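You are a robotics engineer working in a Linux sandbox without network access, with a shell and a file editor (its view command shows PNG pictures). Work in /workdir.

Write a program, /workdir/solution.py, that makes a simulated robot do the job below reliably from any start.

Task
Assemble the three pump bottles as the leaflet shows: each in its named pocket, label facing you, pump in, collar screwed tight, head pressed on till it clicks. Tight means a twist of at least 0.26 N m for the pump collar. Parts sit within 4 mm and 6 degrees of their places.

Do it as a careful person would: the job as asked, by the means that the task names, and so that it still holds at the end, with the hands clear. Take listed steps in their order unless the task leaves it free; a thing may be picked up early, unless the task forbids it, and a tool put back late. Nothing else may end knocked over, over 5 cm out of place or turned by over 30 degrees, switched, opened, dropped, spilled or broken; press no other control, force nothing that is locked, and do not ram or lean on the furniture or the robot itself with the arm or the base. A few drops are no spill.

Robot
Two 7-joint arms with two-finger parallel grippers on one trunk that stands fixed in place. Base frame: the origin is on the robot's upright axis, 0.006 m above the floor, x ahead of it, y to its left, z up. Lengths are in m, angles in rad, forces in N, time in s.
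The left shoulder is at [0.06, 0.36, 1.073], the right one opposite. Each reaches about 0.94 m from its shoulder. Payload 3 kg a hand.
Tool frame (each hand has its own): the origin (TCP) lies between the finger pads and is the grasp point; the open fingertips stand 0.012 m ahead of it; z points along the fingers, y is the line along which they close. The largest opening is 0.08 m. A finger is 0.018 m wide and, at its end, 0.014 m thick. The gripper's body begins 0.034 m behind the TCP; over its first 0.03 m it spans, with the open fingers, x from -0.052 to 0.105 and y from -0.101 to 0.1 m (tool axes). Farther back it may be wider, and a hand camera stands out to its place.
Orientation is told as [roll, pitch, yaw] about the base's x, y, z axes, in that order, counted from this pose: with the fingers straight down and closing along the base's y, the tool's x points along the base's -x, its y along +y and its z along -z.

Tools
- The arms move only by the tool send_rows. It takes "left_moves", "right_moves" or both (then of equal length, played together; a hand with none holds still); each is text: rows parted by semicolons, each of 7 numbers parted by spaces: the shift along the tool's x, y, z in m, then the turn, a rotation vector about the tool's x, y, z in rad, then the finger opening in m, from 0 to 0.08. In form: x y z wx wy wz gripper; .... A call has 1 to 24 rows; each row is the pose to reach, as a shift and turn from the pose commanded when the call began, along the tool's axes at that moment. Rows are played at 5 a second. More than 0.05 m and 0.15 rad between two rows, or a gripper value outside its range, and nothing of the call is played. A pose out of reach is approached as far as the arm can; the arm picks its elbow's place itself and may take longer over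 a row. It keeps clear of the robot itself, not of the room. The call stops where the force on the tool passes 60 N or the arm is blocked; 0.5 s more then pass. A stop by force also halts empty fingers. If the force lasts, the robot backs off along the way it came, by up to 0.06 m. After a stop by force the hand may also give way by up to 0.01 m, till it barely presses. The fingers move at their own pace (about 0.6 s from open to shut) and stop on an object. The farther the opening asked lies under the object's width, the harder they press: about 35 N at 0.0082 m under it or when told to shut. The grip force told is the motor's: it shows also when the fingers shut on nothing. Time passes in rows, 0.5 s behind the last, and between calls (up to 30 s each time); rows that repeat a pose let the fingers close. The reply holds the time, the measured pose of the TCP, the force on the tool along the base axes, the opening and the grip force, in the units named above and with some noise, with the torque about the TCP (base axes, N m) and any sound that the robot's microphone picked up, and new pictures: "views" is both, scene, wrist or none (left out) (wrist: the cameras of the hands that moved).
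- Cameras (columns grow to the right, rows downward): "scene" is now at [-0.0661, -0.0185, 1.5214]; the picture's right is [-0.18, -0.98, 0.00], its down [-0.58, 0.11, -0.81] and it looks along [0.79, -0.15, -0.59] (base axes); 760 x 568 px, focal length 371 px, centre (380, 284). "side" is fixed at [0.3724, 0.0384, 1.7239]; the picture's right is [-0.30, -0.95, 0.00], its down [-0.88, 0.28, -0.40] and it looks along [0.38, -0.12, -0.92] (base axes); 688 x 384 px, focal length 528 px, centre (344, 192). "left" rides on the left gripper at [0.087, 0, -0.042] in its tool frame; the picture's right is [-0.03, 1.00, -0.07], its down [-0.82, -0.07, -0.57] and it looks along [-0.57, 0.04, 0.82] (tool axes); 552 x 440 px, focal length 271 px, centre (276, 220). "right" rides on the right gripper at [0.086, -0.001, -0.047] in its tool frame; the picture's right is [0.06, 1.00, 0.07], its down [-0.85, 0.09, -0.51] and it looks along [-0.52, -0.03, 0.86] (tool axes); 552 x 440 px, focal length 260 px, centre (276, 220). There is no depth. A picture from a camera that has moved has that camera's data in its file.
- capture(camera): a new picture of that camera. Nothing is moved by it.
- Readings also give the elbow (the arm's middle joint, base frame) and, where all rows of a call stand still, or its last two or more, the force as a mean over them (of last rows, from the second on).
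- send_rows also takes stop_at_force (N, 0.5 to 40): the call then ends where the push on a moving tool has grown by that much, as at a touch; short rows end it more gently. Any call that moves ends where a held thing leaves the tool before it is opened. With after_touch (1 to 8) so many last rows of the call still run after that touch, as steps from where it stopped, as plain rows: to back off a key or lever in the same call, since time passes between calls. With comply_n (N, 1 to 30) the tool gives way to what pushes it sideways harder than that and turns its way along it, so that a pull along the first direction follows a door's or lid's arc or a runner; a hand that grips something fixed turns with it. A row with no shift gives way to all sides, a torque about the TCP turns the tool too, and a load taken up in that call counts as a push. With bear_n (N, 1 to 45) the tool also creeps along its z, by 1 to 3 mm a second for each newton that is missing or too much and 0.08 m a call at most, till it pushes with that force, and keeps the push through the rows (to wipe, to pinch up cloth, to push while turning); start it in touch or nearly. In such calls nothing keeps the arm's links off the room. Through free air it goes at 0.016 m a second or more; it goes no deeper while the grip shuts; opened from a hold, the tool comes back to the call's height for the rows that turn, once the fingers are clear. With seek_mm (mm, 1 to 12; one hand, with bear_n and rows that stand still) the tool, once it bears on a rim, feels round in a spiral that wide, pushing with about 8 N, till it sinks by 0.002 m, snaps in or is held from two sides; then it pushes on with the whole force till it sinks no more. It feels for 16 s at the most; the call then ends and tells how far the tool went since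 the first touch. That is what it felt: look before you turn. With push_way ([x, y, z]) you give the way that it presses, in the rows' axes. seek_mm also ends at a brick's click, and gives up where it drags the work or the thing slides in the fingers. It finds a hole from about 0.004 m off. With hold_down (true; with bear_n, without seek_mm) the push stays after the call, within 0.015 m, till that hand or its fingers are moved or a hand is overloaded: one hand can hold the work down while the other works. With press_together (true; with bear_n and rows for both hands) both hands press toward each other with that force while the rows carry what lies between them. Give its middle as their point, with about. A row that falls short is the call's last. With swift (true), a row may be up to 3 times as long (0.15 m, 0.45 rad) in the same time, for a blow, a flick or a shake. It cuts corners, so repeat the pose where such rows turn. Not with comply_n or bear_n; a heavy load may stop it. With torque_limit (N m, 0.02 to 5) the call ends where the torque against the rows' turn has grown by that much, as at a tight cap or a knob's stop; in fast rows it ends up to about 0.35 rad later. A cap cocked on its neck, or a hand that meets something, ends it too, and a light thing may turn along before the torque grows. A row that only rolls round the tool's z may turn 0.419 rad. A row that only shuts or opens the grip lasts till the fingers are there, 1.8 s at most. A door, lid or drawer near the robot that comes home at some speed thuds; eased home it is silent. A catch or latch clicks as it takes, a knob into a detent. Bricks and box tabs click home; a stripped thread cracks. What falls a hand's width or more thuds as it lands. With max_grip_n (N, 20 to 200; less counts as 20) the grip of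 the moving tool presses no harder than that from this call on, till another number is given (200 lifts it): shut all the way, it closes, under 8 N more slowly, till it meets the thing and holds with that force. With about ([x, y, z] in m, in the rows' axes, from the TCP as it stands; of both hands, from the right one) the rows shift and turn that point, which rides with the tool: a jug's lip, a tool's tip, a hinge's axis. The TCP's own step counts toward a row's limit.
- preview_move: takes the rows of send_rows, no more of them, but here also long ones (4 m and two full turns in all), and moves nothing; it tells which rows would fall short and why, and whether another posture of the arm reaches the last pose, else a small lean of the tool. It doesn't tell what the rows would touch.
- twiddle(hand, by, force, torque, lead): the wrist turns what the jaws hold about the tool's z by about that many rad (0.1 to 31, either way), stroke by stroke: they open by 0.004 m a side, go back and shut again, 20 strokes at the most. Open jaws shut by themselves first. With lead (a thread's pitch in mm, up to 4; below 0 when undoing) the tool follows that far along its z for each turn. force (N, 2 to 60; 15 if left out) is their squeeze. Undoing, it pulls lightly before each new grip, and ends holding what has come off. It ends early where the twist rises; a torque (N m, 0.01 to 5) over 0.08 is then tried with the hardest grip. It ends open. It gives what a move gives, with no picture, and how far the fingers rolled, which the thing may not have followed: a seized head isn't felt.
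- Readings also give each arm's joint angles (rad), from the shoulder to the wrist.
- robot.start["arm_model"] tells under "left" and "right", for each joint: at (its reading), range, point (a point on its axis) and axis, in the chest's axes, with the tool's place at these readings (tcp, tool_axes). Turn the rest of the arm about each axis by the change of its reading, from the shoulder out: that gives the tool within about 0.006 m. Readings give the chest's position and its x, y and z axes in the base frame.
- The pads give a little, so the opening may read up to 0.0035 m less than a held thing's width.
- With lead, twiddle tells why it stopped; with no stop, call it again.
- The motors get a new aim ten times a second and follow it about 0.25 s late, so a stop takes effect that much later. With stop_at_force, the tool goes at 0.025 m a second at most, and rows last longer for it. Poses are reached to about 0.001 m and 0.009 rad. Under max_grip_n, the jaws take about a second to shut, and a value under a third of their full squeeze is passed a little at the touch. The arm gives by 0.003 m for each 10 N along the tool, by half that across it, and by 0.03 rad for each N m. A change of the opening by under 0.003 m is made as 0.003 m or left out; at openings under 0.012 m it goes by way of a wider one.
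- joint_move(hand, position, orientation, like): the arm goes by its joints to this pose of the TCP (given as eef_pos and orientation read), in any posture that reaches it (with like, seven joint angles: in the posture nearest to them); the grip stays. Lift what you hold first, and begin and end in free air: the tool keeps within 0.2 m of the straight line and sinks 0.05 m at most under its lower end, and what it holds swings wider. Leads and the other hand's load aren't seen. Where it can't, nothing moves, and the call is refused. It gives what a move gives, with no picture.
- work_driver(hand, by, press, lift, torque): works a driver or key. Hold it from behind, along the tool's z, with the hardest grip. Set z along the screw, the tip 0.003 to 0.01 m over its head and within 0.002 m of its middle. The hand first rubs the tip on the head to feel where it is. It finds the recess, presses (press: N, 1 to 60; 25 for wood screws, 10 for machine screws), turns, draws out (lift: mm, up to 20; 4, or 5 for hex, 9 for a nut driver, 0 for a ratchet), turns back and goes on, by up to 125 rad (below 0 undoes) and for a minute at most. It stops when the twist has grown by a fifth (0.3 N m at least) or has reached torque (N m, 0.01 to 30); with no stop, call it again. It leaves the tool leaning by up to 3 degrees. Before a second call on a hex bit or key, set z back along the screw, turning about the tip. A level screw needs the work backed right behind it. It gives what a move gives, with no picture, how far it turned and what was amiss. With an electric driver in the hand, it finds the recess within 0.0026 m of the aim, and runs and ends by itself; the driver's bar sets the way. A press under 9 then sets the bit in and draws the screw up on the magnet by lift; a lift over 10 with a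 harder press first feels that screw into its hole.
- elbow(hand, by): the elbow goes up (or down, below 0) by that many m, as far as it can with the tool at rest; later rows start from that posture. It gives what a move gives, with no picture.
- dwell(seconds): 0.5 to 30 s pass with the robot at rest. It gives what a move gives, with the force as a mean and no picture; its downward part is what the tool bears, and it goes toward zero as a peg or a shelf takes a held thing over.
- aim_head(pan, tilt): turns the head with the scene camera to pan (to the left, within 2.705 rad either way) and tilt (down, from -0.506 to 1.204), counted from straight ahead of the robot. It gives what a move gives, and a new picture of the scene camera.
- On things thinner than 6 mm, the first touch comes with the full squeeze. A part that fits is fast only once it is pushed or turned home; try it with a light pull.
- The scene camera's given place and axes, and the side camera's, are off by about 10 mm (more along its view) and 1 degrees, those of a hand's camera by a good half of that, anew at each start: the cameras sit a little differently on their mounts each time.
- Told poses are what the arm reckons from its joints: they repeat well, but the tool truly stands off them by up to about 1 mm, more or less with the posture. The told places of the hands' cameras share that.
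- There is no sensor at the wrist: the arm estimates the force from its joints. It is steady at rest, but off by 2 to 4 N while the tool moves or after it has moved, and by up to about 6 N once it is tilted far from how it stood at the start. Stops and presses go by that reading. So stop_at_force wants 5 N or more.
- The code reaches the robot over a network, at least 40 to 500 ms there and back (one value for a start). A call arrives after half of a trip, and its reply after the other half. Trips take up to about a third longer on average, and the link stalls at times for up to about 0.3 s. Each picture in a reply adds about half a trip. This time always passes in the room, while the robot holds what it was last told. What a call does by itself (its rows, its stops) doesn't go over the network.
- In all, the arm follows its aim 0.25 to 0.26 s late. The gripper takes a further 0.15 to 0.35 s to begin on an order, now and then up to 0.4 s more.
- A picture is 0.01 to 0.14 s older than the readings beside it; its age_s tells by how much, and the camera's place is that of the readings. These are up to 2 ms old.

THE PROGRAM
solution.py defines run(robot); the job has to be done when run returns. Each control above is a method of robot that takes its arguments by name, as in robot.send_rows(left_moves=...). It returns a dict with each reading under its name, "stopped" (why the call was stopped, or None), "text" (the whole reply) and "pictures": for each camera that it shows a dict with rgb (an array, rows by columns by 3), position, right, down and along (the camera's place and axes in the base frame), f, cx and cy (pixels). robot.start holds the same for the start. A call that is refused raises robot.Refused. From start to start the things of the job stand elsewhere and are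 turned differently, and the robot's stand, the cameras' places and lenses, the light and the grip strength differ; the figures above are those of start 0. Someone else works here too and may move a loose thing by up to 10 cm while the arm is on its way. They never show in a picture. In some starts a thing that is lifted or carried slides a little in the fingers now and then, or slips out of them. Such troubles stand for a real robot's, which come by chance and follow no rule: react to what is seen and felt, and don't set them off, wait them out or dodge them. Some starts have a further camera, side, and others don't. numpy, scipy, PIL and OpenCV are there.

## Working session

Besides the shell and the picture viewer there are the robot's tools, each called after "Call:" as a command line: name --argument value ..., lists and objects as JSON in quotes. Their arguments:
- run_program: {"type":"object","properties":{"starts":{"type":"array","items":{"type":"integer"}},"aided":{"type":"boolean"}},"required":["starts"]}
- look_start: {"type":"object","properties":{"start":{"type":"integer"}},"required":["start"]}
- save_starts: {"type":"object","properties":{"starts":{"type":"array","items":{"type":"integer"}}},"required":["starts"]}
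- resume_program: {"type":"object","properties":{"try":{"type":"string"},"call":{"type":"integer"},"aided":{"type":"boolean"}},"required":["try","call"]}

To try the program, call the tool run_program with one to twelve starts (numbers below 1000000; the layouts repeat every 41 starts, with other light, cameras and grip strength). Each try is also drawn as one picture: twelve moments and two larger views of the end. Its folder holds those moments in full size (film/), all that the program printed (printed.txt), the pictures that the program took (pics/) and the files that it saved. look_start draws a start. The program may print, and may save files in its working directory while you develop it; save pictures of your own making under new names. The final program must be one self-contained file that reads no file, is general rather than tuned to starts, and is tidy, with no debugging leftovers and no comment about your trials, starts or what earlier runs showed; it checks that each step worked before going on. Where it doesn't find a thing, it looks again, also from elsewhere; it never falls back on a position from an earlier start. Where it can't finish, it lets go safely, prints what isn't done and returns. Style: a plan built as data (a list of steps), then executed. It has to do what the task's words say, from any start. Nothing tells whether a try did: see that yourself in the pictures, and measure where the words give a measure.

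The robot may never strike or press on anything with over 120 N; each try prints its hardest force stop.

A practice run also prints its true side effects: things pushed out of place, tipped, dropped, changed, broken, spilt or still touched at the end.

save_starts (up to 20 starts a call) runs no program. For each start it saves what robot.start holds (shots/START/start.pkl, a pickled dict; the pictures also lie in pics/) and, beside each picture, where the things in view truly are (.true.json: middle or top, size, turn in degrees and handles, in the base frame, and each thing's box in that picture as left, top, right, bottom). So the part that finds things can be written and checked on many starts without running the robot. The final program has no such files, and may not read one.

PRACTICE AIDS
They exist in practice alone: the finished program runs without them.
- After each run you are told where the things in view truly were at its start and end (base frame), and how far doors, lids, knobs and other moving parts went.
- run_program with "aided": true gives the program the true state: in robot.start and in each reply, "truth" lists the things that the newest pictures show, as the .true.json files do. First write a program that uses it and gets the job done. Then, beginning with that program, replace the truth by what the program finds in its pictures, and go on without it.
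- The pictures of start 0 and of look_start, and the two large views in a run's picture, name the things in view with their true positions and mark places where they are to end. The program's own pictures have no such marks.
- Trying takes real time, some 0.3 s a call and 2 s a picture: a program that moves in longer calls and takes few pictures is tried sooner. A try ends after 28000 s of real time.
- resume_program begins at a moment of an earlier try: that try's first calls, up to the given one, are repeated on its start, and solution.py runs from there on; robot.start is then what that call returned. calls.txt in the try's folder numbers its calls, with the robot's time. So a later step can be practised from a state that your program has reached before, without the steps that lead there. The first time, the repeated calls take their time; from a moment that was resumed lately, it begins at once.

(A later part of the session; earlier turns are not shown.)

```bash
cd /workdir && cat src/15_shapes.py src/16_parts.py src/40_bench.py
```

```text
# ---------------------------------------------------------------- shapes

PAINTS = ("plain", "black", "pale", "wood", "brass", "brown", "green", "blue")
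EDGE = np.dtype([("point", float, 3), ("direction", float, 3), ("faces", float, (2, 3)), ("sharp", bool),
                 ("rounding", float), ("margin", float), ("paint", int), ("length", float)])


class Prism:
    """An upright convex prism: its planes and points along its edges. Without a paint, it isn't looked for."""

    def __init__(self, outline, low, high, paint, rounding=0.0, creases=True):
        foot, top = (np.column_stack([outline, np.full(len(outline), z)]) for z in (low, high))
        following = np.roll(np.arange(len(outline)), -1)
        sides = unit(np.cross(foot[following] - foot, Z))
        self.rounding = rounding
        self.normals = np.vstack([sides, Z, -Z])
        self.offsets = np.append(dot(sides, foot), [high, -low]) + rounding
        self.centre = (foot + top).mean(axis=0) / 2
        self.radius = norm(top - self.centre).max() + rounding

        spacing = np.clip(self.radius / 8, 0.003, 0.008)
        margin = np.clip(0.4 * np.min(dot(sides, foot - self.centre) + rounding), self.radius / 14, 0.009)
        edges = []
        for this, then in enumerate(following):
            for start, end, face, sharp in ((foot[this], foot[then], -Z, creases),
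                                            (top[this], top[then], Z, creases),
                                            (foot[then], top[then], sides[then], creases and len(outline) == 4)):
                count = int(norm(end - start) / spacing + 0.8)
                edges += [(start + (end - start) * (index + 0.5) / count, unit(end - start), (sides[this], face),
                           sharp, rounding, margin, PAINTS.index(paint) if paint else -1, norm(end - start) / count)
                          for index in range(count)]
        self.edges = np.array(edges, EDGE)

    def moved(self, frame):
        other, turn = copy.deepcopy(self), frame[:3, :3].T
        other.centre, other.normals = carry(frame, self.centre), self.normals @ turn
        other.offsets += other.normals @ frame[:3, 3]
        other.edges["point"] = carry(frame, self.edges["point"])
        for name in ("direction", "faces"):
            other.edges[name] = self.edges[name] @ turn
        return other

    def distance(self, points):
        return np.max(points @ self.normals.T - self.offsets, axis=-1)

    def hides(self, eye, points):
        """Whether the lines from the eye to the points pass through the prism."""
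        gap = self.normals @ eye - self.offsets + 0.0005 + 0.3 * self.rounding
        rate = (points - eye) @ self.normals.T + 1e-12
        cut = -gap / rate
        return np.max(np.where(rate < 0, cut, 0), axis=1) < np.min(np.where(rate > 0, cut, 1), axis=1, initial=1)


def box(length, width, low, high, paint="plain", x=0.0, y=0.0, rounding=0.0):
    corners = np.array([(-1, -1), (1, -1), (1, 1), (-1, 1)]) * (length / 2 - rounding, width / 2 - rounding)
    return Prism(corners + (x, y), low + rounding, high - rounding, paint, rounding, high > low and not rounding)


def rod(radius, low, high, paint="plain"):
    return Prism(1.005 * radius * level(ALL_ROUND)[:, :2], low, high, paint, creases=paint != "black")


class Shape:
    """Prisms that make up a body; it looks the same after a turn by period, and falls forward by tip."""

    def __init__(self, *prisms, period=2 * np.pi, tip=0.0):
        self.prisms, self.period, self.tip = prisms, period, tip
        edges = np.concatenate([prism.edges for prism in prisms])
        self.edges = edges[edges["paint"] >= 0]
        points = edges["point"] + edges["rounding"][:, None] * edges["faces"].sum(axis=1)
        points = np.vstack([points + share * edges["length"][:, None] * edges["direction"]
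                            for share in (-0.5, 0.5, -0.17, 0.17)])
        self.points = points[np.unique(np.round(points / 0.0025), axis=0, return_index=True)[1]]
        self.grain = max(np.percentile(self.edges["margin"], 60), 0.003)

    def yaws(self):
        """Turns close enough to each other for one of them to match any picture."""
        step = 2 * self.grain / norm(self.points[:, :2]).max()
        return np.linspace(0, self.period, int(self.period / min(step, 0.2)) + 1, endpoint=False)


@dataclass(eq=False)
class Thing:
    name: str
    shape: Shape
    pose: np.ndarray = field(default_factory=pose)
    scale: float = 1.0
    rests_on: object = None
    agreement: float = 0.0
    lost: bool = False
    blank_sides: object = 0.0
    failed_grips: tuple = ()

    @property
    def kind(self):
        return self.name.split()[-1]

    @property
    def at(self):
        return self.pose[:3, 3]

    @property
    def lying(self):
        return tilt_of(self.pose) > 0.7

    def to_base(self, points):
        return carry(self.pose, self.scale * np.asarray(points))

    def to_own(self, points):
        return (points - self.at) @ self.pose[:3, :3] / self.scale

    def tipped(self, share=1.0):
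        """The pose in which the thing rests over the origin when it has fallen forward, or a share of the way."""
        turn = share * self.shape.tip * X
        points = self.scale * carry(pose(turn=turn), self.shape.points)
        return pose(-np.append(points[:, :2].mean(axis=0), points[:, 2].min()), turn)

    def joined(self, others):
        """This thing and others as one body."""
        prisms = [prism.moved(pose(self.to_own(other.at), turn_of(inverse(self.pose) @ other.pose)))
                  for other in others for prism in other.shape.prisms]
        return replace(self, shape=Shape(*self.shape.prisms, *prisms)) if others else self

    def hides(self, eye, points):
        eye, points = self.to_own(eye), self.to_own(points)
        rays = unit(points - eye)
        hidden = np.zeros(len(points), bool)
        for prism in self.shape.prisms:
            toward = prism.centre - eye
            near = (rays @ toward) ** 2 > toward @ toward - prism.radius ** 2
            if near.any():
                hidden[near] |= prism.hides(eye, points[near])
        return hidden

    def outline(self, eye):
        """The edges that face the eye, in the base frame; only those on the silhouette keep their paint."""
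        edges = self.shape.edges
        rays = unit(self.to_own(eye) - edges["point"])
        facing = np.sum(dot(edges["faces"], rays[:, None]) > 0, axis=1)
        across = np.cross(edges["direction"], rays)
        shown = ((facing == 1) | ((facing == 2) & edges["sharp"])) & (norm(across) > 0.15)
        edges, across = edges[shown], unit(across[shown])
        outward = np.sign(dot(across, edges["faces"].sum(axis=1)))[:, None]
        edges["point"] = self.to_base(edges["point"] + edges["rounding"][:, None] * outward * across)
        edges["direction"] = outward * edges["direction"] @ self.pose[:3, :3].T
        edges["paint"] *= facing[shown] == 1
        return edges[~self.hides(eye, edges["point"])]

# ---------------------------------------------------------------- the kit and the hand
# Nominal sizes; the kit's true scale is measured. A part's front is its -y.

POCKET_PITCH, POCKET_FLOOR, HOLDER_TOP = 0.084, 0.010, 0.036
BOTTLE_TOP, STEM_TOP, PUMP_GRIP, TUBE_LENGTH = 0.116, 0.036, 0.0175, 0.108
TRAY_FLOOR, RACK_LINE, RACK_TOP = 0.005, 0.065, 0.120
COLLAR_WIDTH, COLLAR_LOOSE, COLLAR_TIGHT, THREAD_PITCH = 0.036, 0.0054, 0.0123, 0.0033
HEAD_WIDTH, HEAD_GRIP, HEAD_TOP, HEAD_DEPTH = 0.025, 0.019, 0.022, 0.0093
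FINGERTIP = 0.012
COLOURS = ("brown", "green", "blue")
ROW, SIDES = (-1, 0, 1), (-1, 1)

HOLDER = Shape(box(0.2596, 0.0916, 0.0007, HOLDER_TOP, "pale"),
               *(box(0.0533, 0.0533, HOLDER_TOP, HOLDER_TOP, "black", x=place * POCKET_PITCH) for place in ROW),
               period=np.pi)
BOTTLES = {colour: Shape(box(0.052, 0.052, 0, 0.1, colour, rounding=0.006), rod(0.0137, 0.1, 0.1155),
                         rod(0.0091, BOTTLE_TOP, BOTTLE_TOP, "black"), period=np.pi / 2, tip=np.pi / 2)
           for colour in COLOURS}
PUMP = Shape(rod(0.0024, -TUBE_LENGTH, -0.04), rod(0.0075, -0.032, 0), rod(0.0134, 0, 0.002, "pale"),
             rod(0.0066, 0.002, 0.0188, "black"), rod(0.0054, 0.018, 0.027, "black"),
             rod(0.0034, 0.026, 0.0352, "black"), period=0)
COLLAR = Shape(rod(0.018, 0, 0.017, "brass"), rod(0.0071, 0.017, 0.017, "black"), period=0)
HEAD = Shape(rod(0.009, 0.0005, 0.012, "black"), rod(0.0125, 0.012, 0.02, "black"),
             rod(0.0105, 0.02, HEAD_TOP, "black"), box(0.008, 0.03, 0.0145, 0.0214, "black", y=-0.023, rounding=0.0015),
             tip=0.46)
PUMP_TRAY = Shape(box(0.27, 0.23, 0.0135, 0.0135, "wood"), box(0.22, 0.04, 0.114, RACK_TOP, "wood", y=RACK_LINE),
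                  *(box(0.008, 0.04, TRAY_FLOOR, 0.114, x=side * 0.106, y=RACK_LINE) for side in SIDES),
                  *(box(0.005, 0.23, 0, 0.016, None, x=side * 0.1325) for side in SIDES),
                  *(box(0.27, 0.005, 0, 0.016, None, y=side * 0.1125) for side in SIDES))

HAND_BODY = (box(0.044, 0.208, -0.100, -0.034), box(0.064, 0.07, -0.105, -0.06),
             box(0.032, 0.034, -0.080, -0.043, x=-0.036), box(0.04, 0.028, -0.085, -0.046, x=0.1),
             box(0.07, 0.028, -0.095, -0.070, x=0.055), box(0.06, 0.18, -0.135, -0.100),
             *(Prism(radius * level(np.arange(8) * np.pi / 4)[:, :2], low, high, "plain")
               for radius, low, high in ((0.048, -0.18, -0.105), (0.06, -0.27, -0.18))))
HAND_CORNERS = np.array([(x, side * y, z) for side in SIDES for x, y, z in (
    (0.009, 0.03, 0.012), (-0.009, 0.03, 0.012), (0.022, 0.104, -0.034), (-0.022, 0.104, -0.034),
    (0.12, 0.014, -0.046), (-0.052, 0.017, -0.043), (0.055, 0.04, -0.27), (-0.055, 0.04, -0.27))])


@functools.lru_cache(maxsize=None)
def fingers_at(opening):
    return [box(width, thickness, low, high, y=side * (opening + thickness) / 2) for side in SIDES
            for width, thickness, low, high in ((0.018, 0.015, -0.008, 0.012), (0.021, 0.027, -0.034, -0.008))]

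# ---------------------------------------------------------------- what is known of the table

SEEN, CLEARLY_SEEN = 0.42, 0.65
STANDING = np.diag((0.02, 0.02, 0, 0, 0, 0.3))
LYING = np.diag((0.02, 0.02, 0.005, 0.2, 0.2, 0.3))
FLOATING = np.diag((0.03, 0.03, 0.02, 0, 0, 0.3))
ON_AXIS = np.diag((0.0001, 0.0001, 0.01, 0, 0, 0.1))
COCKED = np.diag((0.0005, 0.0005, 0.001, 0.1, 0.1, 0.1))
HELD_FIRM = np.diag((0, 0.0005, 0.003, 0, 0, 0))
HELD_PUSHED = np.diag((0.003, 0.0005, 0.003, 0, 0, 0))
HELD_TURNED = np.diag((0.0002, 0.0005, 0.003, 0.01, 0.1, 0.1))
MOUNT_SLACK = (0.005, 0.007)
CELL = 0.005
GROUND = np.stack(np.meshgrid(np.arange(0.4, 1.1, CELL), np.arange(-0.6, 0.8, CELL), 0, indexing="ij"), -1)[:, :, 0]


def ground_cells(points):
    cells = np.round((points[..., :2] - GROUND[0, 0, :2]) / CELL).astype(int)
    return tuple(np.clip(cells[..., axis], 0, GROUND.shape[axis] - 1) for axis in range(2))


def front_grid(xs, zs, depth):
    """Points on a thing's front, in its own frame, row by row."""
    return np.array([[(x, -depth, z) for x in xs] for z in zs])


class Bench:
    """Where the things are, and where there is room."""

    def __init__(self):
        self.things, self.table, self.scale = [], 0.0, 1.0
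        self.holder = self.tray = None
        self.order = COLOURS
        self.room = np.zeros(GROUND.shape[:2])
        self.backdrop = self.bottle_spots = np.zeros((0, 3))

    def named(self, name):
        return next(thing for thing in self.things if thing.name == name)

    def load(self, thing):
        """Everything that rests on a thing."""
        direct = [other for other in self.things if other.rests_on is thing]
        return direct + [more for other in direct for more in self.load(other)]

    def move(self, thing, to):
        change = to @ inverse(thing.pose)
        for each in (thing, *self.load(thing)):
            each.pose = change @ each.pose

    def pocket(self, place):
        """A bottle's pose in the holder's frame."""
        return pose(self.scale * (place * POCKET_PITCH * X + POCKET_FLOOR * Z))

    def add(self, names, shape, views, at, reach, rests_on=None):
        """Find so many standing things of a shape around a point."""
        sample = Thing(names[0], shape, scale=self.scale, rests_on=rests_on)
        stances = [upright(*at, yaw) for yaw in shape.yaws()]
        sightings, found = search(sample, views, self.things, stances, reach, FLOATING, tries=3 * len(names) + 1), []
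        for seen in sorted(sightings, key=lambda seen: -agreement(seen, views, self.things, by_paint=0.6)):
            if seen.agreement > 0.7 * SEEN and all(apart(seen.pose, other.pose) > 0.02 for other in found):
                found.append(seen)
        if len(found) < len(names):
            raise Trouble(f"the {names[len(found)]} is not to be seen")
        found = [replace(seen, name=name, pose=upright(*seen.at[:2], at[2], yaw_of(seen.pose)))
                 for seen, name in zip(found, names)]
        self.things += found
        return found

    def find_holder(self, views):
        stances = [upright(0.77, 0.1, height, yaw) for height in (0.70, 0.74, 0.78) for yaw in HOLDER.yaws()]
        sightings = [seen for view in views[1:-1]
                     for seen in search(Thing("holder", HOLDER), [view], [], stances, 0.24, FLOATING, tries=2)]
        self.holder = max(sightings, key=lambda seen: seen.agreement, default=None)
        if self.holder is None or self.holder.agreement < SEEN:
            raise Trouble("the holder is not to be seen")
        self.things = [self.holder]
        self.calibrate(views, 0.06)

    def find_parts(self, left_views, right_views):
        (x, y, _), floor = self.holder.at, self.table + TRAY_FLOOR * self.scale
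        for colour in COLOURS:
            self.add([f"{colour} bottle"], BOTTLES[colour], left_views, (x - 0.05, y + 0.3, floor), 0.3)
        ordinals = ("first", "second", "third")
        pumps = self.add([f"{which} pump" for which in ordinals], PUMP, right_views,
                         (x, y - 0.3, self.table + RACK_TOP * self.scale), 0.24)
        right, middle, left = sorted((pump.at for pump in pumps), key=lambda at: at[1])
        if norm(left + right - 2 * middle) > 0.02:
            raise Trouble("the pumps are not to be seen in their rack")
        rack = upright(*middle[:2], self.table, np.arctan2(*(right - left)[1::-1]))
        self.tray = Thing("pump tray", PUMP_TRAY, rack @ pose(-RACK_LINE * self.scale * Y), self.scale)
        self.things.append(self.tray)
        for pump in pumps:
            pump.rests_on = self.tray
        for name, shape in (("collar", COLLAR), ("head", HEAD)):
            self.add([f"{which} {name}" for which in ordinals], shape, right_views,
                     self.tray.to_base((0, -0.03, TRAY_FLOOR)), 0.14, self.tray)

    def calibrate(self, views, reach):
        """Fit the things, their scale, the table's height and the cameras' mounts to all views at once."""
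        guides = {}
        for thing, view in itertools.product(self.things, views):
            if thing is not self.tray and len(view.edges(thing, self.things)) > 0.6 * len(thing.outline(view.eye)):
                for seen in search(thing, [view], self.things, [thing.pose], reach, FLOATING, tries=2)[:1]:
                    if seen.agreement > SEEN:
                        guides[thing, view] = seen
        if len({view for _, view in guides}) < len(views) / 2:
            raise Trouble("the pictures do not agree")
        fit(self.things, views, self.things, STANDING, (0.05, 0.1), MOUNT_SLACK, (30, 20, 10, 6, 4, 3), guides)
        fit(self.things, views, self.things, STANDING, (0.01, 0.02), MOUNT_SLACK)
        self.table, self.scale = self.holder.at[2], self.holder.scale

    def set_height(self, table, views):
        """Take the table's height from a touch, and fit the cameras' mounts to that."""
        for share in (0.5, 1):
            rise = share * (table - self.table)
            self.table += rise
            for thing in self.things:
                thing.pose = shifted(thing.pose, rise * Z)
            fit(self.things, views, self.things, STANDING, (0, 0.02), MOUNT_SLACK)
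        self.scale = self.holder.scale

    def map_table(self, views):
        """Note how much bare table there is around each spot, and what stands behind the work."""
        points = (GROUND + self.table * Z).reshape(-1, 3)
        looks, green, wood = np.zeros((3, len(points)))
        table_red, table_blue, _ = tints(TABLE_GREEN)
        for view in views:
            seen, colours = view.sees(points, self.things), view.colours(points)
            red, blue, _ = tints(colours)
            looks += seen
            green += seen & (abs(red - table_red + 0.02) < 0.09) & (abs(blue - table_blue + 0.03) < 0.15)
            wood += seen & (red - blue > 0.3) & (red > 0.05)
        under = [(abs(thing.to_own(points)[:, :2]) < thing.shape.points[:, :2].max(axis=0) + rim).all(axis=1)
                 for thing, rim in ((self.holder, 0.008), (self.tray, 0.004), (self.holder, 0.05))]
        bare = (green > 0.45 * looks) | under[0] | (under[2] & (looks == 0))
        bare = ndimage.median_filter(bare.reshape(self.room.shape), 5)
        self.room = CELL * ndimage.distance_transform_edt(np.pad(bare & ~under[1].reshape(bare.shape), 1))[1:-1, 1:-1]
        low = bare | ((green + wood > 0.4 * looks) | under[1]).reshape(bare.shape)
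        behind = ndimage.binary_opening(~low & (GROUND[..., 0] > self.holder.at[0]), iterations=5)
        behind = np.logical_or.accumulate(ndimage.binary_propagation(behind & (GROUND[..., 0] > 1.0), mask=behind))
        face = GROUND[behind & ~ndimage.binary_erosion(behind, border_value=1)][::2]
        self.backdrop = np.vstack([face + (self.table + height) * Z for height in np.arange(0.03, 0.28, 0.03)])

    def face_tints(self, thing, turn, grid, views):
        """For each view that shows a side of a thing: how squarely it does, and the tints on a grid there."""
        side = replace(thing, pose=thing.pose @ pose(turn=turn * Z))
        points = side.to_base(grid)
        for view in views:
            facing = unit(points.mean(axis=(0, 1)) - view.eye) @ side.pose[:3, 1]
            if facing > 0.25 and view.sees(points.reshape(-1, 3), self.things).all():
                yield facing, np.array(tints(view.colours(points)))

    def read_label(self, bottle, views):
        """Evidence for the label on each of a bottle's sides: above 0 it is there, at 0 the side is unseen."""
        grid = front_grid(np.linspace(-0.015, 0.015, 7), (0.030, 0.041, 0.083, 0.093), 0.026)
        evidence = np.zeros(4)
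        for side in range(4):
            for facing, (_, _, light) in self.face_tints(bottle, side * np.pi / 2, grid, views):
                lighter = min(np.median(light[1] - light[0]), np.median(light[2] - light[3]))
                evidence[side] += facing * np.clip(lighter / 0.08 - 1, -1, 2)
        return evidence

    def read_plates(self, views):
        """Evidence for the name plates on the holder's front and back, with the order of their colours."""
        grid = front_grid(POCKET_PITCH * (np.arange(36) / 12 - 1.5 + 1 / 24), (0.015, 0.024, 0.031), 0.046)
        hues = {"brown": (0.8, -0.3), "green": (-0.8, -0.5), "blue": (-0.4, 0.9)}
        orders = list(itertools.permutations(COLOURS))
        evidence = np.zeros((2, len(orders)))
        for side in range(2):
            for facing, tint in self.face_tints(self.holder, side * np.pi, grid, views):
                plates = np.median((tint[:2, :2].mean(axis=1) - tint[:2, 2]).reshape(2, 3, 12)[..., 2:-2], axis=-1).T
                match = np.array([np.sum((plates - plates.mean(axis=0)) * [hues[colour] for colour in order])
                                  for order in orders])
                evidence[side] += facing * np.maximum(match / 0.1 - 1, -1)
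        return evidence.max(axis=1), orders[evidence.max(axis=0).argmax()]

    def spot(self, thing, views, reach=0.012, stances=None, least=SEEN):
        """Look for a thing, with what rests on it, around where it is believed to be; tells whether it is there."""
        load = self.load(thing)
        for bottle in (other for other in load if other.rests_on is self.holder):
            self.move(bottle, thing.pose @ self.pocket(round(thing.to_own(bottle.at)[0] / POCKET_PITCH)))
        others = [other for other in self.things if other is not thing and other not in load and not other.lost]
        rivals = [other for other in others if other.kind == thing.kind]
        slack = STANDING * (1, 1, 1, 1, 1, thing.shape.period > 0 and thing.rests_on is not self.holder)
        whole, pivot = thing.joined(load), pose(views[0].tool[:3, 3] if load and views else thing.at)
        if stances:
            sightings = [seen for poses in stances for seen in search(
                whole, views, others, poses, reach, LYING if tilt_of(poses[0]) else slack, tries=6)]
        else:
            sightings = search(whole, views, others, [thing.pose], reach, slack, tries=1) + [
                fitted(whole, pivot @ pose(turn=turn * Z) @ inverse(pivot) @ thing.pose, views, others, slack)
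                for turn in ((0, 0.05, -0.05, 0.12, -0.12, 0.2, -0.2, 0.28, -0.28) if slack[5, 5] else (0,))]
        for seen in best_first(sightings):
            thing.agreement = seen.agreement
            if seen.agreement < least:
                break
            if all(apart(seen.pose, rival.pose) > 0.019 * self.scale for rival in rivals):
                turn = 0 if seen.lying else yaw_of(inverse(thing.pose) @ seen.pose)
                self.move(thing, seen.pose @ pose(turn=(wrap(turn, whole.shape.period or 1e-6) - turn) * Z))
                thing.lost = False
                return True
        return False

    def spot_anywhere(self, thing, views, middle, reach):
        """Look for a thing that stands, or else has fallen over, on the table, on a tray or on the holder."""
        levels = ((0, TRAY_FLOOR), (POCKET_FLOOR, HOLDER_TOP))[:1 + (apart(middle, self.holder.pose) < 0.18)]
        standing = [[middle @ upright(0, 0, floor * self.scale, yaw)
                     for floor in floors for yaw in thing.joined(self.load(thing)).shape.yaws()]
                    for floors in ([(0,)] if thing is self.holder else levels)]
        fallen = [[middle @ upright(0, 0, floor, yaw) @ thing.tipped(share) for yaw in np.arange(0, 2 * np.pi, 0.18)]
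                  for floor, share in ((0.003, 1), (HOLDER_TOP, 1), (0.003, 0.75)) if thing.shape.tip]
        return (self.spot(thing, views, reach, standing, CLEARLY_SEEN if fallen else SEEN)
                or bool(fallen) and self.spot(thing, views, reach, standing + fallen))

    def refresh_tray(self, view):
        """Take the places of the rack and of the parts near the hand anew from a close picture."""
        things = [thing for thing in self.load(self.tray) if apart(thing.pose, view.tool) < 0.1]
        rack = self.tray.to_base([(x, RACK_LINE - 0.021, RACK_TOP + 0.001) for x in np.linspace(-0.1, 0.1, 9)])
        for thing in things + [self.tray] * bool(view.sees(rack, self.things).mean() > 0.4):
            seen = fitted(thing, thing.pose, [view], self.things, STANDING)
            if seen.agreement > 0.6:
                thing.pose = seen.pose

    def spot_on_axis(self, part, frame, views):
        """The best sighting of a part at a pose or a little above it; a head may also be turned or cocked."""
        slack = ON_AXIS * (1, 1, 1, 1, 1, part.shape.period > 0)
        turns = (0, 0.2, -0.2, 0.4, -0.4, 0.6, -0.6) if part.shape is HEAD else (0,)
        sightings = [fitted(part, frame @ upright(0, 0, rise, turn), views, self.things, slack)
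                     for rise in (-0.003, 0, 0.003, 0.006, 0.009) for turn in turns]
        if part.shape is HEAD and best_first(sightings)[0].agreement < SEEN:
            sightings += [fitted(part, frame @ pose(0.007 * Z, 0.25 * level(way)), views, self.things, COCKED)
                          for way in ALL_ROUND[::4]]
        return best_first(sightings)[0]

    def spot_in_hand(self, arm, view):
        """See whether the held part has slid between the fingers, or has turned."""
        part, tool = arm.held, arm.pose
        axes = linalg.block_diag(np.column_stack([tool[:3, :2], Z]), tool[:3, :3])
        axes[:3] += np.cross(axes[3:].T, part.at - tool[:3, 3]).T
        axes[:, 5] *= part.shape.period > 0
        slid = [shifted(part.pose, -drop * Z) for drop in (0, 0.003, 0.006, 0.009)]
        pushed = [shifted(guess, 0.004 * side * tool[:3, 0]) for guess in slid[:3] for side in SIDES]
        turns = [angle * axis for angle in (0.12, -0.12, 0.26, -0.26) for axis in (Y, Z)[:1 + (part.shape.period > 0)]]
        turned = [tool @ pose(turn=turn) @ inverse(tool) @ guess for guess in slid[::2] for turn in turns]
        cases = ((slid, HELD_FIRM, 0), (pushed, HELD_PUSHED, 0.07), (turned, HELD_TURNED, 0.12))
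        doubts = {fitted(part, guess, [view], self.things, axes @ slack): doubt
                  for guesses, slack, doubt in cases for guess in guesses}
        seen = max(doubts, key=lambda seen: seen.agreement - doubts[seen])
        part.agreement = seen.agreement
        if seen.agreement > SEEN:
            part.pose, arm.held_pose = seen.pose, inverse(tool) @ seen.pose

    def free_radius(self, spots, part):
        """For each spot, the horizontal distance to the nearest foot of anything but this part."""
        points = np.vstack([thing.to_base(thing.shape.points) for thing in self.things if thing is not part])
        return norm((spots[:, None] - points[points[:, 2] < self.table + 0.04])[..., :2]).min(axis=1)

    def within_span(self, tool):
        """Whether a hand stays over the span of the work, beside which a wall may stand."""
        return all((side * carry(tool, HAND_CORNERS)[:, 1]).max()
                   < max(0.57, *(side * thing.at[1] + 0.14 for thing in self.things)) for side in SIDES)

    def clearance_of(self, arm, poses):
        held = arm.held and replace(arm.held, pose=arm.held_pose)
        return self.clearance(poses, max(arm.opening, arm.width), (arm.held,), held).min()

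    def clearance(self, poses, opening, ignored=(), held=None):
        """For each tool pose, the least distance of the hand and of what it holds from everything else."""
        points = np.vstack([self.backdrop] + [thing.to_base(thing.shape.points)
                                              for thing in self.things if thing not in ignored])
        bodies = [(pose(), 1.0, (*HAND_BODY, *fingers_at(round(opening, 3))))]
        if held is not None:
            bodies.append((held.pose, held.scale, held.shape.prisms))
        poses = np.asarray(poses)
        points = points[cdist(poses[:, :3, 3], points).min(axis=0) < 0.29]
        lowest = (poses[:, 2, :3] @ HAND_CORNERS.T).min(axis=1) + poses[:, 2, 3]
        gaps = np.minimum(0.05, 0.008 + lowest - self.table - TRAY_FLOOR)
        for offset, scale, prisms in bodies:
            centres = scale * np.array([prism.centre for prism in prisms])
            radii = scale * np.array([prism.radius for prism in prisms])
            for index, frame in enumerate(poses @ offset):
                for prism, close in zip(prisms, cdist(carry(frame, centres), points) < radii[:, None] + 0.025):
                    if close.any():
                        own = (points[close] - frame[:3, 3]) @ frame[:3, :3] / scale
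                        gaps[index] = min(gaps[index], scale * prism.distance(own).min())
        return gaps
```

```bash
cd /workdir && cat src/60_hands.py; cat dev/trace.py; cat dev/rq.py; cat dev/q10.py; cat dev/tt.py; cat tr.sh t2.sh resume.sh build.sh
```

```text
# ---------------------------------------------------------------- looking, taking and putting

@contextlib.contextmanager
def trying(transfer, part):
    """Note a grip that ends in a trouble, so that another is preferred the next time."""
    try:
        yield
    except Trouble:
        part.failed_grips += (transfer.tool,)
        raise


class Hands:
    """The two arms at the bench. One works at a time, while the other waits aside."""

    def __init__(self, robot):
        self.arms = self.left, self.right = Arm(robot, "left"), Arm(robot, "right")
        self.bench = Bench()
        self.glances = itertools.cycle((0, 0.4, -0.4))

    def park(self, *arms):
        for arm in arms:
            if not arm.is_at(arm.home):
                arm.move(*route(self.bench, arm, arm.gate))
                arm.fold()

    def travel(self, arm, goal):
        self.park(*(other for other in self.arms if other is not arm))
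        arm.move(*route(self.bench, arm, goal))
        arm.keep_elbow_up()

    def look(self, target, azimuths, distance=0.28, pitch=0.6, arms=None):
        """Pictures of a point from those of these directions that a hand can get to."""
        views = []
        for azimuth in azimuths:
            options = []
            for arm in arms or [arm for arm in self.arms if arm.held] or self.arms:
                if not arm.held:
                    arm.opening = WIDE_OPEN
                nearest = itertools.islice(vantages(self.bench, arm, target, distance, azimuth, pitch), 3)
                options += [(cost + apart(tool, arm.pose) + apart(tool, arm.home), arm, tool) for cost, tool in nearest]
            if options:
                _, arm, tool = min(options, key=lambda option: option[0])
                self.travel(arm, tool)
                views.append(arm.picture())
        return views

    def find_front(self, thing, views):
        """Turn a bottle's or the holder's frame to its label or its name plates, with more looks if need be."""
        bench, looked_at = self.bench, set()
        while True:
            if thing is bench.holder:
                evidence, bench.order = bench.read_plates(views)
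            else:
                evidence = bench.read_label(thing, views) + thing.blank_sides
            azimuths = wrap(yaw_of(thing.pose) + np.pi / 2 + thing.shape.period * np.arange(len(evidence)))
            doubtful = set(np.flatnonzero(evidence > -0.5))
            if evidence.max() > 1 or len(doubtful) == 1 or doubtful <= looked_at:
                break
            side = min(doubtful - looked_at, key=lambda side: abs(azimuths[side]) - evidence[side])
            looked_at.add(side)
            views = views + self.look(thing.at + 0.03 * Z, [0.75 * azimuths[side]], pitch=0.8)
        thing.pose = thing.pose @ pose(turn=evidence.argmax() * thing.shape.period * Z)
        thing.blank_sides = np.roll(np.clip(evidence, -0.4, 0), -evidence.argmax())

    def find(self, thing):
        """Look for a thing that is not where it was, from several sides."""
        bench = self.bench
        thing.lost, thing.blank_sides = True, 0.0
        middle = upright(*thing.at[:2], bench.table)
        views = self.look(middle[:3, 3], np.add((0.6, -0.6), next(self.glances)), 0.36, 0.45)
        if not bench.spot_anywhere(thing, views, middle, 0.18):
            raise Trouble(f"the {thing.name} is not to be found")
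        if thing.kind in ("holder", "bottle") and not bench.load(thing) and not thing.lying:
            self.find_front(thing, views)

    def approach(self, part, seat, arms):
        """Bring an open hand over a part, and see that the part is still there and the way to it clear."""
        bench = self.bench
        for least in (CLEARLY_SEEN if part.shape is HOLDER else SEEN, SEEN, SEEN, SEEN):
            if part.lost:
                self.find(part.rests_on if part.shape is PUMP and part.rests_on is bench.tray else part)
            transfer = plan_transfer(bench, arms, part, seat)
            if transfer is None:
                raise OutOfReach(f"no hand can bring the {part.name} to its place")
            arm, planned = transfer.arm, part.pose
            arm.opening = transfer.opening
            with trying(transfer, part):
                self.travel(arm, transfer.path[-1])
            view = arm.picture()
            if part.rests_on is bench.tray:
                bench.refresh_tray(view)
            part.lost = not bench.spot(part, [view], least=least)
            gaps = bench.clearance(part.pose @ inverse(planned) @ transfer.path, arm.opening, (part,))
            if not part.lost and apart(part.pose, planned) < 0.005 and gaps.min() >= 0:
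                return transfer
        raise Trouble(f"the {part.name} does not stay in its place")

    def take(self, part, seat, arms=None):
        """Pick a part up in a way that suits its seat."""
        transfer = self.approach(part, seat, arms or self.arms)
        arm, grip = transfer.arm, part.pose @ transfer.tool
        with trying(transfer, part):
            arm.move(shifted(grip, HOVER * transfer.way), step=0.025)
            arm.reach(grip, part.name)
            arm.grip(transfer.width, part.name)
        arm.held, arm.held_pose, arm.transfer, part.rests_on = part, inverse(arm.pose) @ part.pose, transfer, None
        arm.move(shifted(grip, (handling_of(part).lift or HOVER) * transfer.way), step=0.012)
        return arm

    def deliver(self):
        """Put what is held where it was meant to go."""
        for arm in self.arms:
            if arm.held:
                self.put(arm, arm.transfer.seat)

    def present(self, arm, seat):
        """Bring the held part over its seat, and line the two up by the camera."""
        bench, entry = self.bench, handling_of(arm.held).entry * Z
        for _ in range(4):
            self.travel(arm, shifted(seat.pose, entry) @ inverse(arm.held_pose))
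            if not seat.support:
                return
            view = arm.picture()
            bench.spot_in_hand(arm, view)
            if not all(bench.spot(each, [view]) for each in dict.fromkeys((bench.holder, seat.support))):
                self.find(bench.holder)
            goal = shifted(seat.pose, entry) @ inverse(arm.held_pose)
            if arm.is_at(goal, 0.005):
                arm.settle(goal)
                return
        raise Trouble(f"the {arm.held.name} does not line up with its place")

    def put(self, arm, seat):
        """Lower the held part onto its seat by touch, and let go."""
        part, highest = arm.held, seat.pose[2, 3] + handling_of(arm.held).proud
        self.present(arm, seat)
        goal = seat.pose @ inverse(arm.held_pose)
        if part.shape is HEAD and seat.support:
            self.push_onto_stem(arm, goal, seat.support)
        elif arm.feel(shifted(goal, -0.004 * Z), force=7) and part.at[2] > highest:
            arm.seek()
            if part.at[2] > highest:
                raise Trouble(f"the {part.name} does not go home")
        self.let_go(arm, part, seat)

    def push_onto_stem(self, arm, goal, bottle):
        """Touch the stem with the rim of the held head, then around its middle, and shove where it sinks in."""
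        def touch(ahead, aside, height):
            tool = shifted(goal, 0.0013 * (ahead * np.cross(Z, goal[:3, 1]) + aside * goal[:3, 1]))
            arm.move(*(shifted(each, (height - each[2, 3]) * Z) for each in (arm.pose, tool)))
            if not arm.feel(shifted(tool, -0.007 * Z), force=6, step=0.002):
                raise Trouble(f"the {arm.held.name} does not meet the stem")
            return arm.pose[2, 3]

        grid = sorted(itertools.product(range(-3, 4), ROW), key=lambda spot: np.hypot(spot[0] - 0.1, 1.6 * spot[1]))
        rim, depths = touch(0, 3.5, goal[2, 3] + 0.015), []
        for spot in (*grid, None):
            aim = spot or grid[np.argmax(np.exp(-cdist(grid, grid) ** 2) @ (depths - np.median(depths)))]
            depths.append(rim - touch(*aim, rim + 0.003))
            if spot and depths[-1] < 0.0009:
                continue
            if arm.shove(0.002) or (arm.pose[2, 3] > rim - 0.003 and arm.shove(0.003)):
                return
            if self.pulls_along(arm, bottle, rim + 0.006 - arm.pose[2, 3]):
                return
            rim, before = touch(0, 3.5, rim + 0.005), rim
            if before - rim > 0.0015:
                break
        arm.transfer.seat = arm.transfer.origin
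        raise Trouble(f"the {arm.held.name} does not go onto the stem and is taken anew")

    def pulls_along(self, arm, bottle, lift):
        """Try a held head with a light pull: if the bottle's collar comes along, set it down again."""
        low, collar = arm.pose, next(part for part in self.bench.load(bottle) if part.shape is COLLAR)
        arm.move(shifted(low, lift * Z), step=0.004)
        seen = self.bench.spot_on_axis(collar, shifted(collar.pose, 0.004 * Z), [arm.picture()])
        fast = seen.at[2] > collar.at[2] + 0.0035
        if fast:
            arm.feel(low)
        return fast

    def let_go(self, arm, part, seat):
        """Open the hand, and see from a little higher that the part stays on its seat and not on a pad."""
        grip, part.rests_on, part.lost = arm.pose, seat.support, True
        arm.release()
        for wipe in (0, 0.008, -0.008):
            if wipe:
                arm.feel(grip)
                arm.feel(grip @ pose(wipe * X))
            arm.move(shifted(grip, 0.018 * Z), step=0.01)
            if self.sits(part, seat, [arm.picture()]):
                arm.move(within_reach(arm, shifted(grip, HOVER * Z)), step=0.02)
                return
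        raise Trouble(f"the {part.name} does not sit in its place")

    def sits(self, part, seat, views):
        """Whether the pictures show a part on its seat."""
        bench, part.pose = self.bench, seat.pose
        if seat.support:
            bench.holder.lost = not bench.spot(bench.holder, views)
            seen = bench.spot_on_axis(part, seat.pose, views)
            part.lost = seen.agreement < SEEN or norm(seen.at - part.at) > handling_of(part).proud
            part.pose = part.pose if part.lost else upright(*part.at, yaw_of(seen.pose))
        else:
            part.lost = not bench.spot(part, views)
        return not part.lost

    def back_off(self):
        """After a trouble, lift the working hand clear."""
        for arm in self.arms:
            with contextlib.suppress(Trouble):
                if not arm.is_at(arm.home):
                    if not arm.held and arm.opening == 0:
                        arm.release()
                    if arm.pose[2, 3] < self.bench.table + 0.28:
                        arm.feel(shifted(arm.pose, HOVER * way_out(self.bench, arm)), force=30)

    def catch_up(self):
        """Find the holder if it may have moved, and put down what is still held."""
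        holder = self.bench.holder
        if holder and (holder.lost or self.bench.load(holder) and any(arm.wary for arm in self.arms)):
            self.find(holder)
        self.deliver()

    def withdraw(self):
        """Set down what is still held where it came from, and take the hands away."""
        for arm in sorted(self.arms, key=lambda arm: not arm.held):
            with contextlib.suppress(Trouble):
                if arm.held:
                    self.put(arm, arm.transfer.origin)
            with contextlib.suppress(Trouble):
                if arm.held:
                    arm.feel(shifted(arm.pose, -0.3 * Z))
                    arm.release()
            self.back_off()
            with contextlib.suppress(Trouble):
                self.park(arm)

# ======== dev only
import pickle as _pk, time as _tm, traceback as _tb, sys as _sys
np.set_printoptions(precision=4,suppress=True,linewidth=200)
class _T:
    n=0; clock=0; truth=[]; f=None; log=[]; job=None
def _say(*a):
    if _T.f: print(*a,file=_T.f,flush=True)
def _where():
    f=_sys._getframe(2); o=[]
    while f:
        n=f.f_code.co_name
        if n in('carry_out','run'): break
        if n not in('send','play','w') and n[0] not in '<_': o.append(n)
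        f=f.f_back
    return '.'.join(o[:3][::-1])
class _Proxy:
    def __init__(s,r): s.r=r; s.start=r.start; s.Refused=r.Refused
    def __getattr__(s,name):
        def call(**k):
            if globals().get('_DROP') and name=='send_rows': _drop(k)
            try: r=getattr(s.r,name)(**k)
            except s.Refused as e: _T.log.append((name,str(e))); _say('REFUSED',e); raise
            _T.n+=1
            _T.log.append((name,{**r,'pictures':{c:{a:b for a,b in p.items() if a!='rgb'} for c,p in r.get('pictures',{}).items()}}))
            if name=='capture': _T.truth=r.get('truth') or []; _say(_T.n,'PIC',k['camera'],_where()); return r
            h=k.get('hand') or('left' if 'left_moves' in k else 'right'); _T.clock=r['clock']
            ex=[l[:110] for l in r['text'].split('\n') if not l.startswith(('clock','left_','right_','chest','stops so far','head pan','left joints','right joints'))]
            ex=['TOUCH' if 'the push' in e or 'by as much' in e else e for e in ex]
            _say(_T.n,r['clock'],h[0],_where(),r[h+'_eef_pos'],r[h+'_orientation'],'F',r[h+'_ft_force'],'M',r[h+'_moment'][2],'w',r[h+'_width'],round(r[h+'_finger_force']),*ex)
            return r
        return call
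_dropped=set()
def _drop(k):
    arm=next((a for a in _T.job.arms if a.held and a.side+'_moves' in k),None)
    f=_sys._getframe(); names=[]
    while f: names.append(f.f_code.co_name); f=f.f_back
    if not arm or arm.held.kind not in _DROP or arm.held.name in _dropped or 'present' not in names: return
    _dropped.add(arm.held.name); rows=[r.split() for r in k[arm.side+'_moves'].split(';')]
    at=np.random.default_rng(int(_T.clock*10)).integers(len(rows)); rows=(rows+[list(rows[-1]) for _ in range(9)])[:min(at+9,24)]
    for r in rows[at:at+3]: r[6]='%.4f'%min(.08,arm.width+.012)
    for i in range(at+7,len(rows)): rows[i]=rows[at+6]
    k[arm.side+'_moves']='; '.join(' '.join(r) for r in rows); _say('DROP',arm.held.name,at,len(rows))
_KEY={'holder':'holder','bottle':'bottle','pump':'dip','collar':'collar','head':'head','tray':'pump tray'}
_MID={'holder':(0,0,.018),'bottle':(0,0,.058),'pump':(0,0,-.036),'collar':(0,0,.0085),'head':(0,-.01275,.011),'tray':(0,0,.06)}
def _err(t):
    c=t.to_base(_MID[t.kind]); C=[x for x in _T.truth if (t.name.split()[0] if t.kind=='bottle' else _KEY[t.kind]) in x['name']]
    if not C: return 'no truth'
    x=min(C,key=lambda x:norm(c-x['centre']))
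    return 'err %s yaw %.0f tilt %.0f/%s'%(((c-x['centre'])*1e3).round(1),np.degrees(wrap(yaw_of(t.pose)-np.radians(x['yaw']))) if t.shape.period else 0,np.degrees(tilt_of(t.pose)),x['tilt'])
def _wrap(o,name,after=None,before=None):
    f=o[name] if isinstance(o,dict) else getattr(o,name)
    def w(*a,**k):
        b=before(*a) if before else None; t=_tm.process_time(); r=f(*a,**k)
        if after: after(r,b,_tm.process_time()-t,*a)
        return r
    o.__setitem__(name,w) if isinstance(o,dict) else setattr(o,name,w)
_wrap(Bench,'spot',lambda r,b,dt,s,t,*a:_say('   spot',t.name,r,'%.2f'%t.agreement,'moved',((t.at-b[:3,3])*1e3).round(1),'%.1f'%np.degrees(wrap(yaw_of(t.pose)-yaw_of(b))),_err(t),'%.1fs'%dt),lambda s,t,*a:t.pose)
def _ih(r,b,dt,s,arm,v):
    d=arm.held_pose@inverse(b); _say('   inhand',arm.held.name,'%.2f'%arm.held.agreement,(d[:3,3]*1e3).round(1),np.degrees(turn_of(d)).round(1),_err(arm.held),'%.1fs'%dt)
_wrap(Bench,'spot_in_hand',_ih,lambda s,arm,v:arm.held_pose)
_wrap(Bench,'set_height',lambda r,b,dt,s,h,v:_say('   table %.4f seen %.4f scale %.3f'%(h,b,s.scale),[round(x['size'][0]/(.26 if 'holder' in x['name'] else .27),3) for x in _T.truth if 'holder' in x['name'] or x['name']=='pump tray'],*[a.mount_error*1e3 for a in _T.job.arms]),lambda s,h,v:s.table)
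_wrap(Bench,'read_label',lambda r,b,dt,s,t,v:_say('   label',t.name,r.round(1)))
_wrap(Bench,'read_plates',lambda r,b,dt,s,v:_say('   plates',r[0].round(1),r[1]))
_wrap(globals(),'plan_transfer',lambda r,b,dt,B,A,p,*a:_say('   plan',p.name,r and '%s cost %.1f lean %.1f at %s way %s'%(r.arm.side,r.cost,tilt_of(r.tool@FINGERS_DOWN),r.tool[:3,3],r.way.round(1)),'%.1fs'%dt))
_wrap(Bench,'spot_on_axis',lambda r,b,dt,s,t,f,v:_say('   axis',t.name,'%.2f'%r.agreement,((r.at-f[:3,3])*1e3).round(1),'%.1f'%np.degrees(yaw_of(inverse(f)@r.pose)),_err(r)))
def _fi(r,b,dt,t,*a):
    if _sys._getframe(2).f_code.co_name=='inspect': _say('   final',t.name,'%.2f'%r.agreement,((r.at-t.at)*1e3).round(1),'%.1f'%np.degrees(yaw_of(inverse(_T.job.bench.holder.pose)@r.pose)),_err(r))
_wrap(globals(),'fitted',_fi)
def _step(job,step):
    _T.job=job; _say('== STEP',PLAN.index(step),step.what,'after call',_T.n)
    if not globals().get('_REPLAY'): _save(job,'state_%02d.pkl'%PLAN.index(step))
def _shapes(): return {'h':HOLDER,'p':PUMP,'c':COLLAR,'d':HEAD,'t':PUMP_TRAY,**BOTTLES,**{k:v for k,v in globals().items() if isinstance(v,type) and v.__module__==Job.__module__}}
def _save(job,fn):
    K={id(v):k for k,v in _shapes().items()}
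    class P(_pk.Pickler):
        def persistent_id(s,o): return 'robot' if isinstance(o,_Proxy) else 'reply' if isinstance(o,dict) and 'pictures' in o else K.get(id(o))
    try: P(open(fn,'wb')).dump(job.__dict__)
    except Exception as e: _say('no state',e)
def _load(fn,robot):
    class U(_pk.Unpickler):
        def persistent_load(s,k): return robot if k=='robot' else robot.start if k=='reply' else _shapes()[k]
    job=Job.__new__(Job); job.__dict__.update(U(fn).load()); job.bench.__dict__.setdefault('bottle_spots',np.array([t.at for t in job.bench.things if t.kind=='bottle' and not t.rests_on]).reshape(-1,3)); return job
_wrap(globals(),'carry_out',None,_step)
_print=print
def print(*a,**k):
    _print(*a,**k)
    if 'file' not in k: _say('!!',*a)
_run=run
def run(robot):
    _T.f=_T.f or open('trace.txt','w')
    try:
        if globals().get('_STATE'):
            import io,base64,zlib
            job=_load(io.BytesIO(zlib.decompress(base64.b64decode(_STATE))),_Proxy(robot))
            job.glances=itertools.cycle((0,.4,-.4))
            for a in job.arms: a.wary=False; a.gate=tool_pose((.56,.42*a.sign,1.1)); a.aim=a.pose; a.opening=0. if a.held else min(a.width,.08)
            if globals().get('_EXTRA'): _T.job=job; _EXTRA(job)
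            for step in PLAN[_FROM:_TO]:
                if not carry_out(job,step): break
        else:
            if globals().get('_TO'): del PLAN[_TO:]
            _run(_Proxy(robot))
    except Exception:
        if globals().get('_REPLAY'): raise
        print(_tb.format_exc()[-700:])
    finally:
        if not globals().get('_REPLAY'): _pk.dump((dict(robot.start),_T.log),open('log.pkl','wb'))
    print('clock',_T.clock,'calls',_T.n,'cpu %.0f'%_tm.process_time())
"""load a run's own program for a replay with hooks"""
import sys,types,io,numpy as np
from rp import Fake,End,folder
def prog(name,own=True):
    d=folder(name); S=types.ModuleType('R'); sys.modules['R']=S; S._REPLAY=1; f=(d if own else '/workdir')+'/solution.py'
    exec(compile(open(f).read(),f,'exec'),S.__dict__); S._T.f=io.StringIO(); S._print=lambda *a,**k:0; S._d=d; return S
def go(S,upto):
    R=Fake(S._d,upto); R.hook=None; S._R=R
    try: S.run(R)
    except End: pass
from rq import *
import multiprocessing as mp,glob,re
def one(name):
    S=prog(name); s0=S.Bench.spot; out={}; last={}
    def spot(B,t,views,*a,**k):
        if sys._getframe(1).f_code.co_name=='holder_turn':
            v=views[0]; b=min((x for x in B.things if x.kind=='bottle'),key=lambda x:S.apart(x.pose,v.tool))
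            first,prev=last.setdefault(b.name,[b.pose,b.pose])
            seen=S.best_first(S.fitted(b,prev@S.pose(turn=x*S.Z),[v],B.things,np.diag((.002,.002,0,0,0,.1))) for x in (0,-.1,-.2,-.3))[0]
            last[b.name][1]=seen.pose; out.setdefault(b.name,[]).append((np.degrees(S.yaw_of(S.inverse(first)@seen.pose)),seen.agreement))
        return s0(B,t,views,*a,**k)
    S.Bench.spot=spot; go(S,int(re.search(r'STEP 14 .* (\d+)',open(S._d+'/trace.txt').read())[1]))
    return '\n'.join(f'{name} a{min(x[1] for x in o):.2f} '+' '.join('%.0f'%x[0] for x in o).replace('-0','0') for o in out.values())
with mp.Pool(2) as P: print('\n'.join(P.map(one,'258 264 265 266 267 268'.split(),1)))
"""tt.py run step: twist/press series of a tightening"""
import sys,re,glob
for a in sys.argv[1:]:
    name,step=a.split(':'); d=glob.glob(f'/workdir/runs/{name}')[0] if 'start' in name else sorted(glob.glob(f'/workdir/runs/*_start{name}'))[-1]
    t=open(d+'/trace.txt').read().split(f'== STEP {step} ')[1].split('== STEP')[0]; o=a
    for l in t.split('\n'):
        m=re.match(r'\d+ \S+ (.) (\S*) \[(.*?)\] \[(.*?)\] F \[(.*?)\] M (\S+) w \S+ (\d+)',l)
        if not m: continue
        F=[float(x) for x in m[5].split(',')]; M=round(float(m[6])*100)
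        if m[2].endswith('grip'): o+=f'\n  G{M}:'
        elif m[2].endswith('run_down'): o+=f' R{M}'
        elif 'tighten' in m[2]: o+=f' {M}/{F[2]:.0f}'+'!'*('limit' in l)
    print(re.sub(r'(R-?\d+)\n ',r'\1',o))
    print('  holder',' '.join('%s%s/%s'%('F'*(m[0]=='False'),m[1][1:],m[2]) for m in re.findall(r'spot holder (\w+) (\S+) moved \[.*?\] (\S+)',t)))
#!/bin/bash
# tr.sh start step [nsteps] [all]
d=$(ls -d /workdir/runs/*_start$1 2>/dev/null| tail -1); [ -d /workdir/runs/$1 ] && d=/workdir/runs/$1
F="travel\|park\|PIC\|\.move\|release\|plan \|\.roll"; [ -n "$4" ] && F="zzz"
sed -n "/== STEP $2 /,/== STEP $(($2+${3:-1})) /p" $d/trace.txt | sed 's/the [a-z]* tool went since the first touch//; s/stopped in row [0-9]* ([a-z]* hand)//; s/; the commanded pose.*//; s/, / /g; s/  */ /g; s/ [0-9.]*s$//' | awk '/PIC/{p=$1} /^ (spot|inhand)/{$0=p $0} {print}' | grep -v "$F" | cut -c1-210
#!/bin/bash
# t2.sh start pattern before after [nth]
d=$(ls -d /workdir/runs/*_start$1 2>/dev/null| tail -1); [ -d /workdir/runs/$1 ] && d=/workdir/runs/$1
n=$(grep -n -E "$2" $d/trace.txt | sed -n "${5:-1}p" | cut -d: -f1)
sed -n "$((n-$3)),$((n+$4))p" $d/trace.txt | sed -E 's/the [a-z]* tool went since the first touch//; s/stopped in row ([0-9]*) \([a-z]* hand\)/row \1/; s/; the commanded pose.*//; s/,//g; s/  +/ /g; s/ [0-9.]*s$//; s/^([0-9]+) [0-9.]+ ([lr]) [a-z_]*\./\1 \2 /; s/(\[| |-)0\./\1./g' | cut -c1-190
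#!/bin/bash
# resume.sh rundir from to
cd /workdir; ./build.sh; python - "$@" >> solution.py <<'PY'
import sys,zlib,base64
d,a,b=sys.argv[1:4]
print('_STATE=%r\n_FROM=%s;_TO=%s'%(base64.b64encode(zlib.compress(open(f'runs/{d}/state_{int(a):02d}.pkl','rb').read(),9)),a,b))
PY
grep "== STEP $2 " runs/$1/trace.txt; wc -c solution.py
#!/bin/bash
cd /workdir; cat src/*.py > solution.py; [ "$1" = final ] || cat dev/trace.py >> solution.py; python -c "import solution"
```

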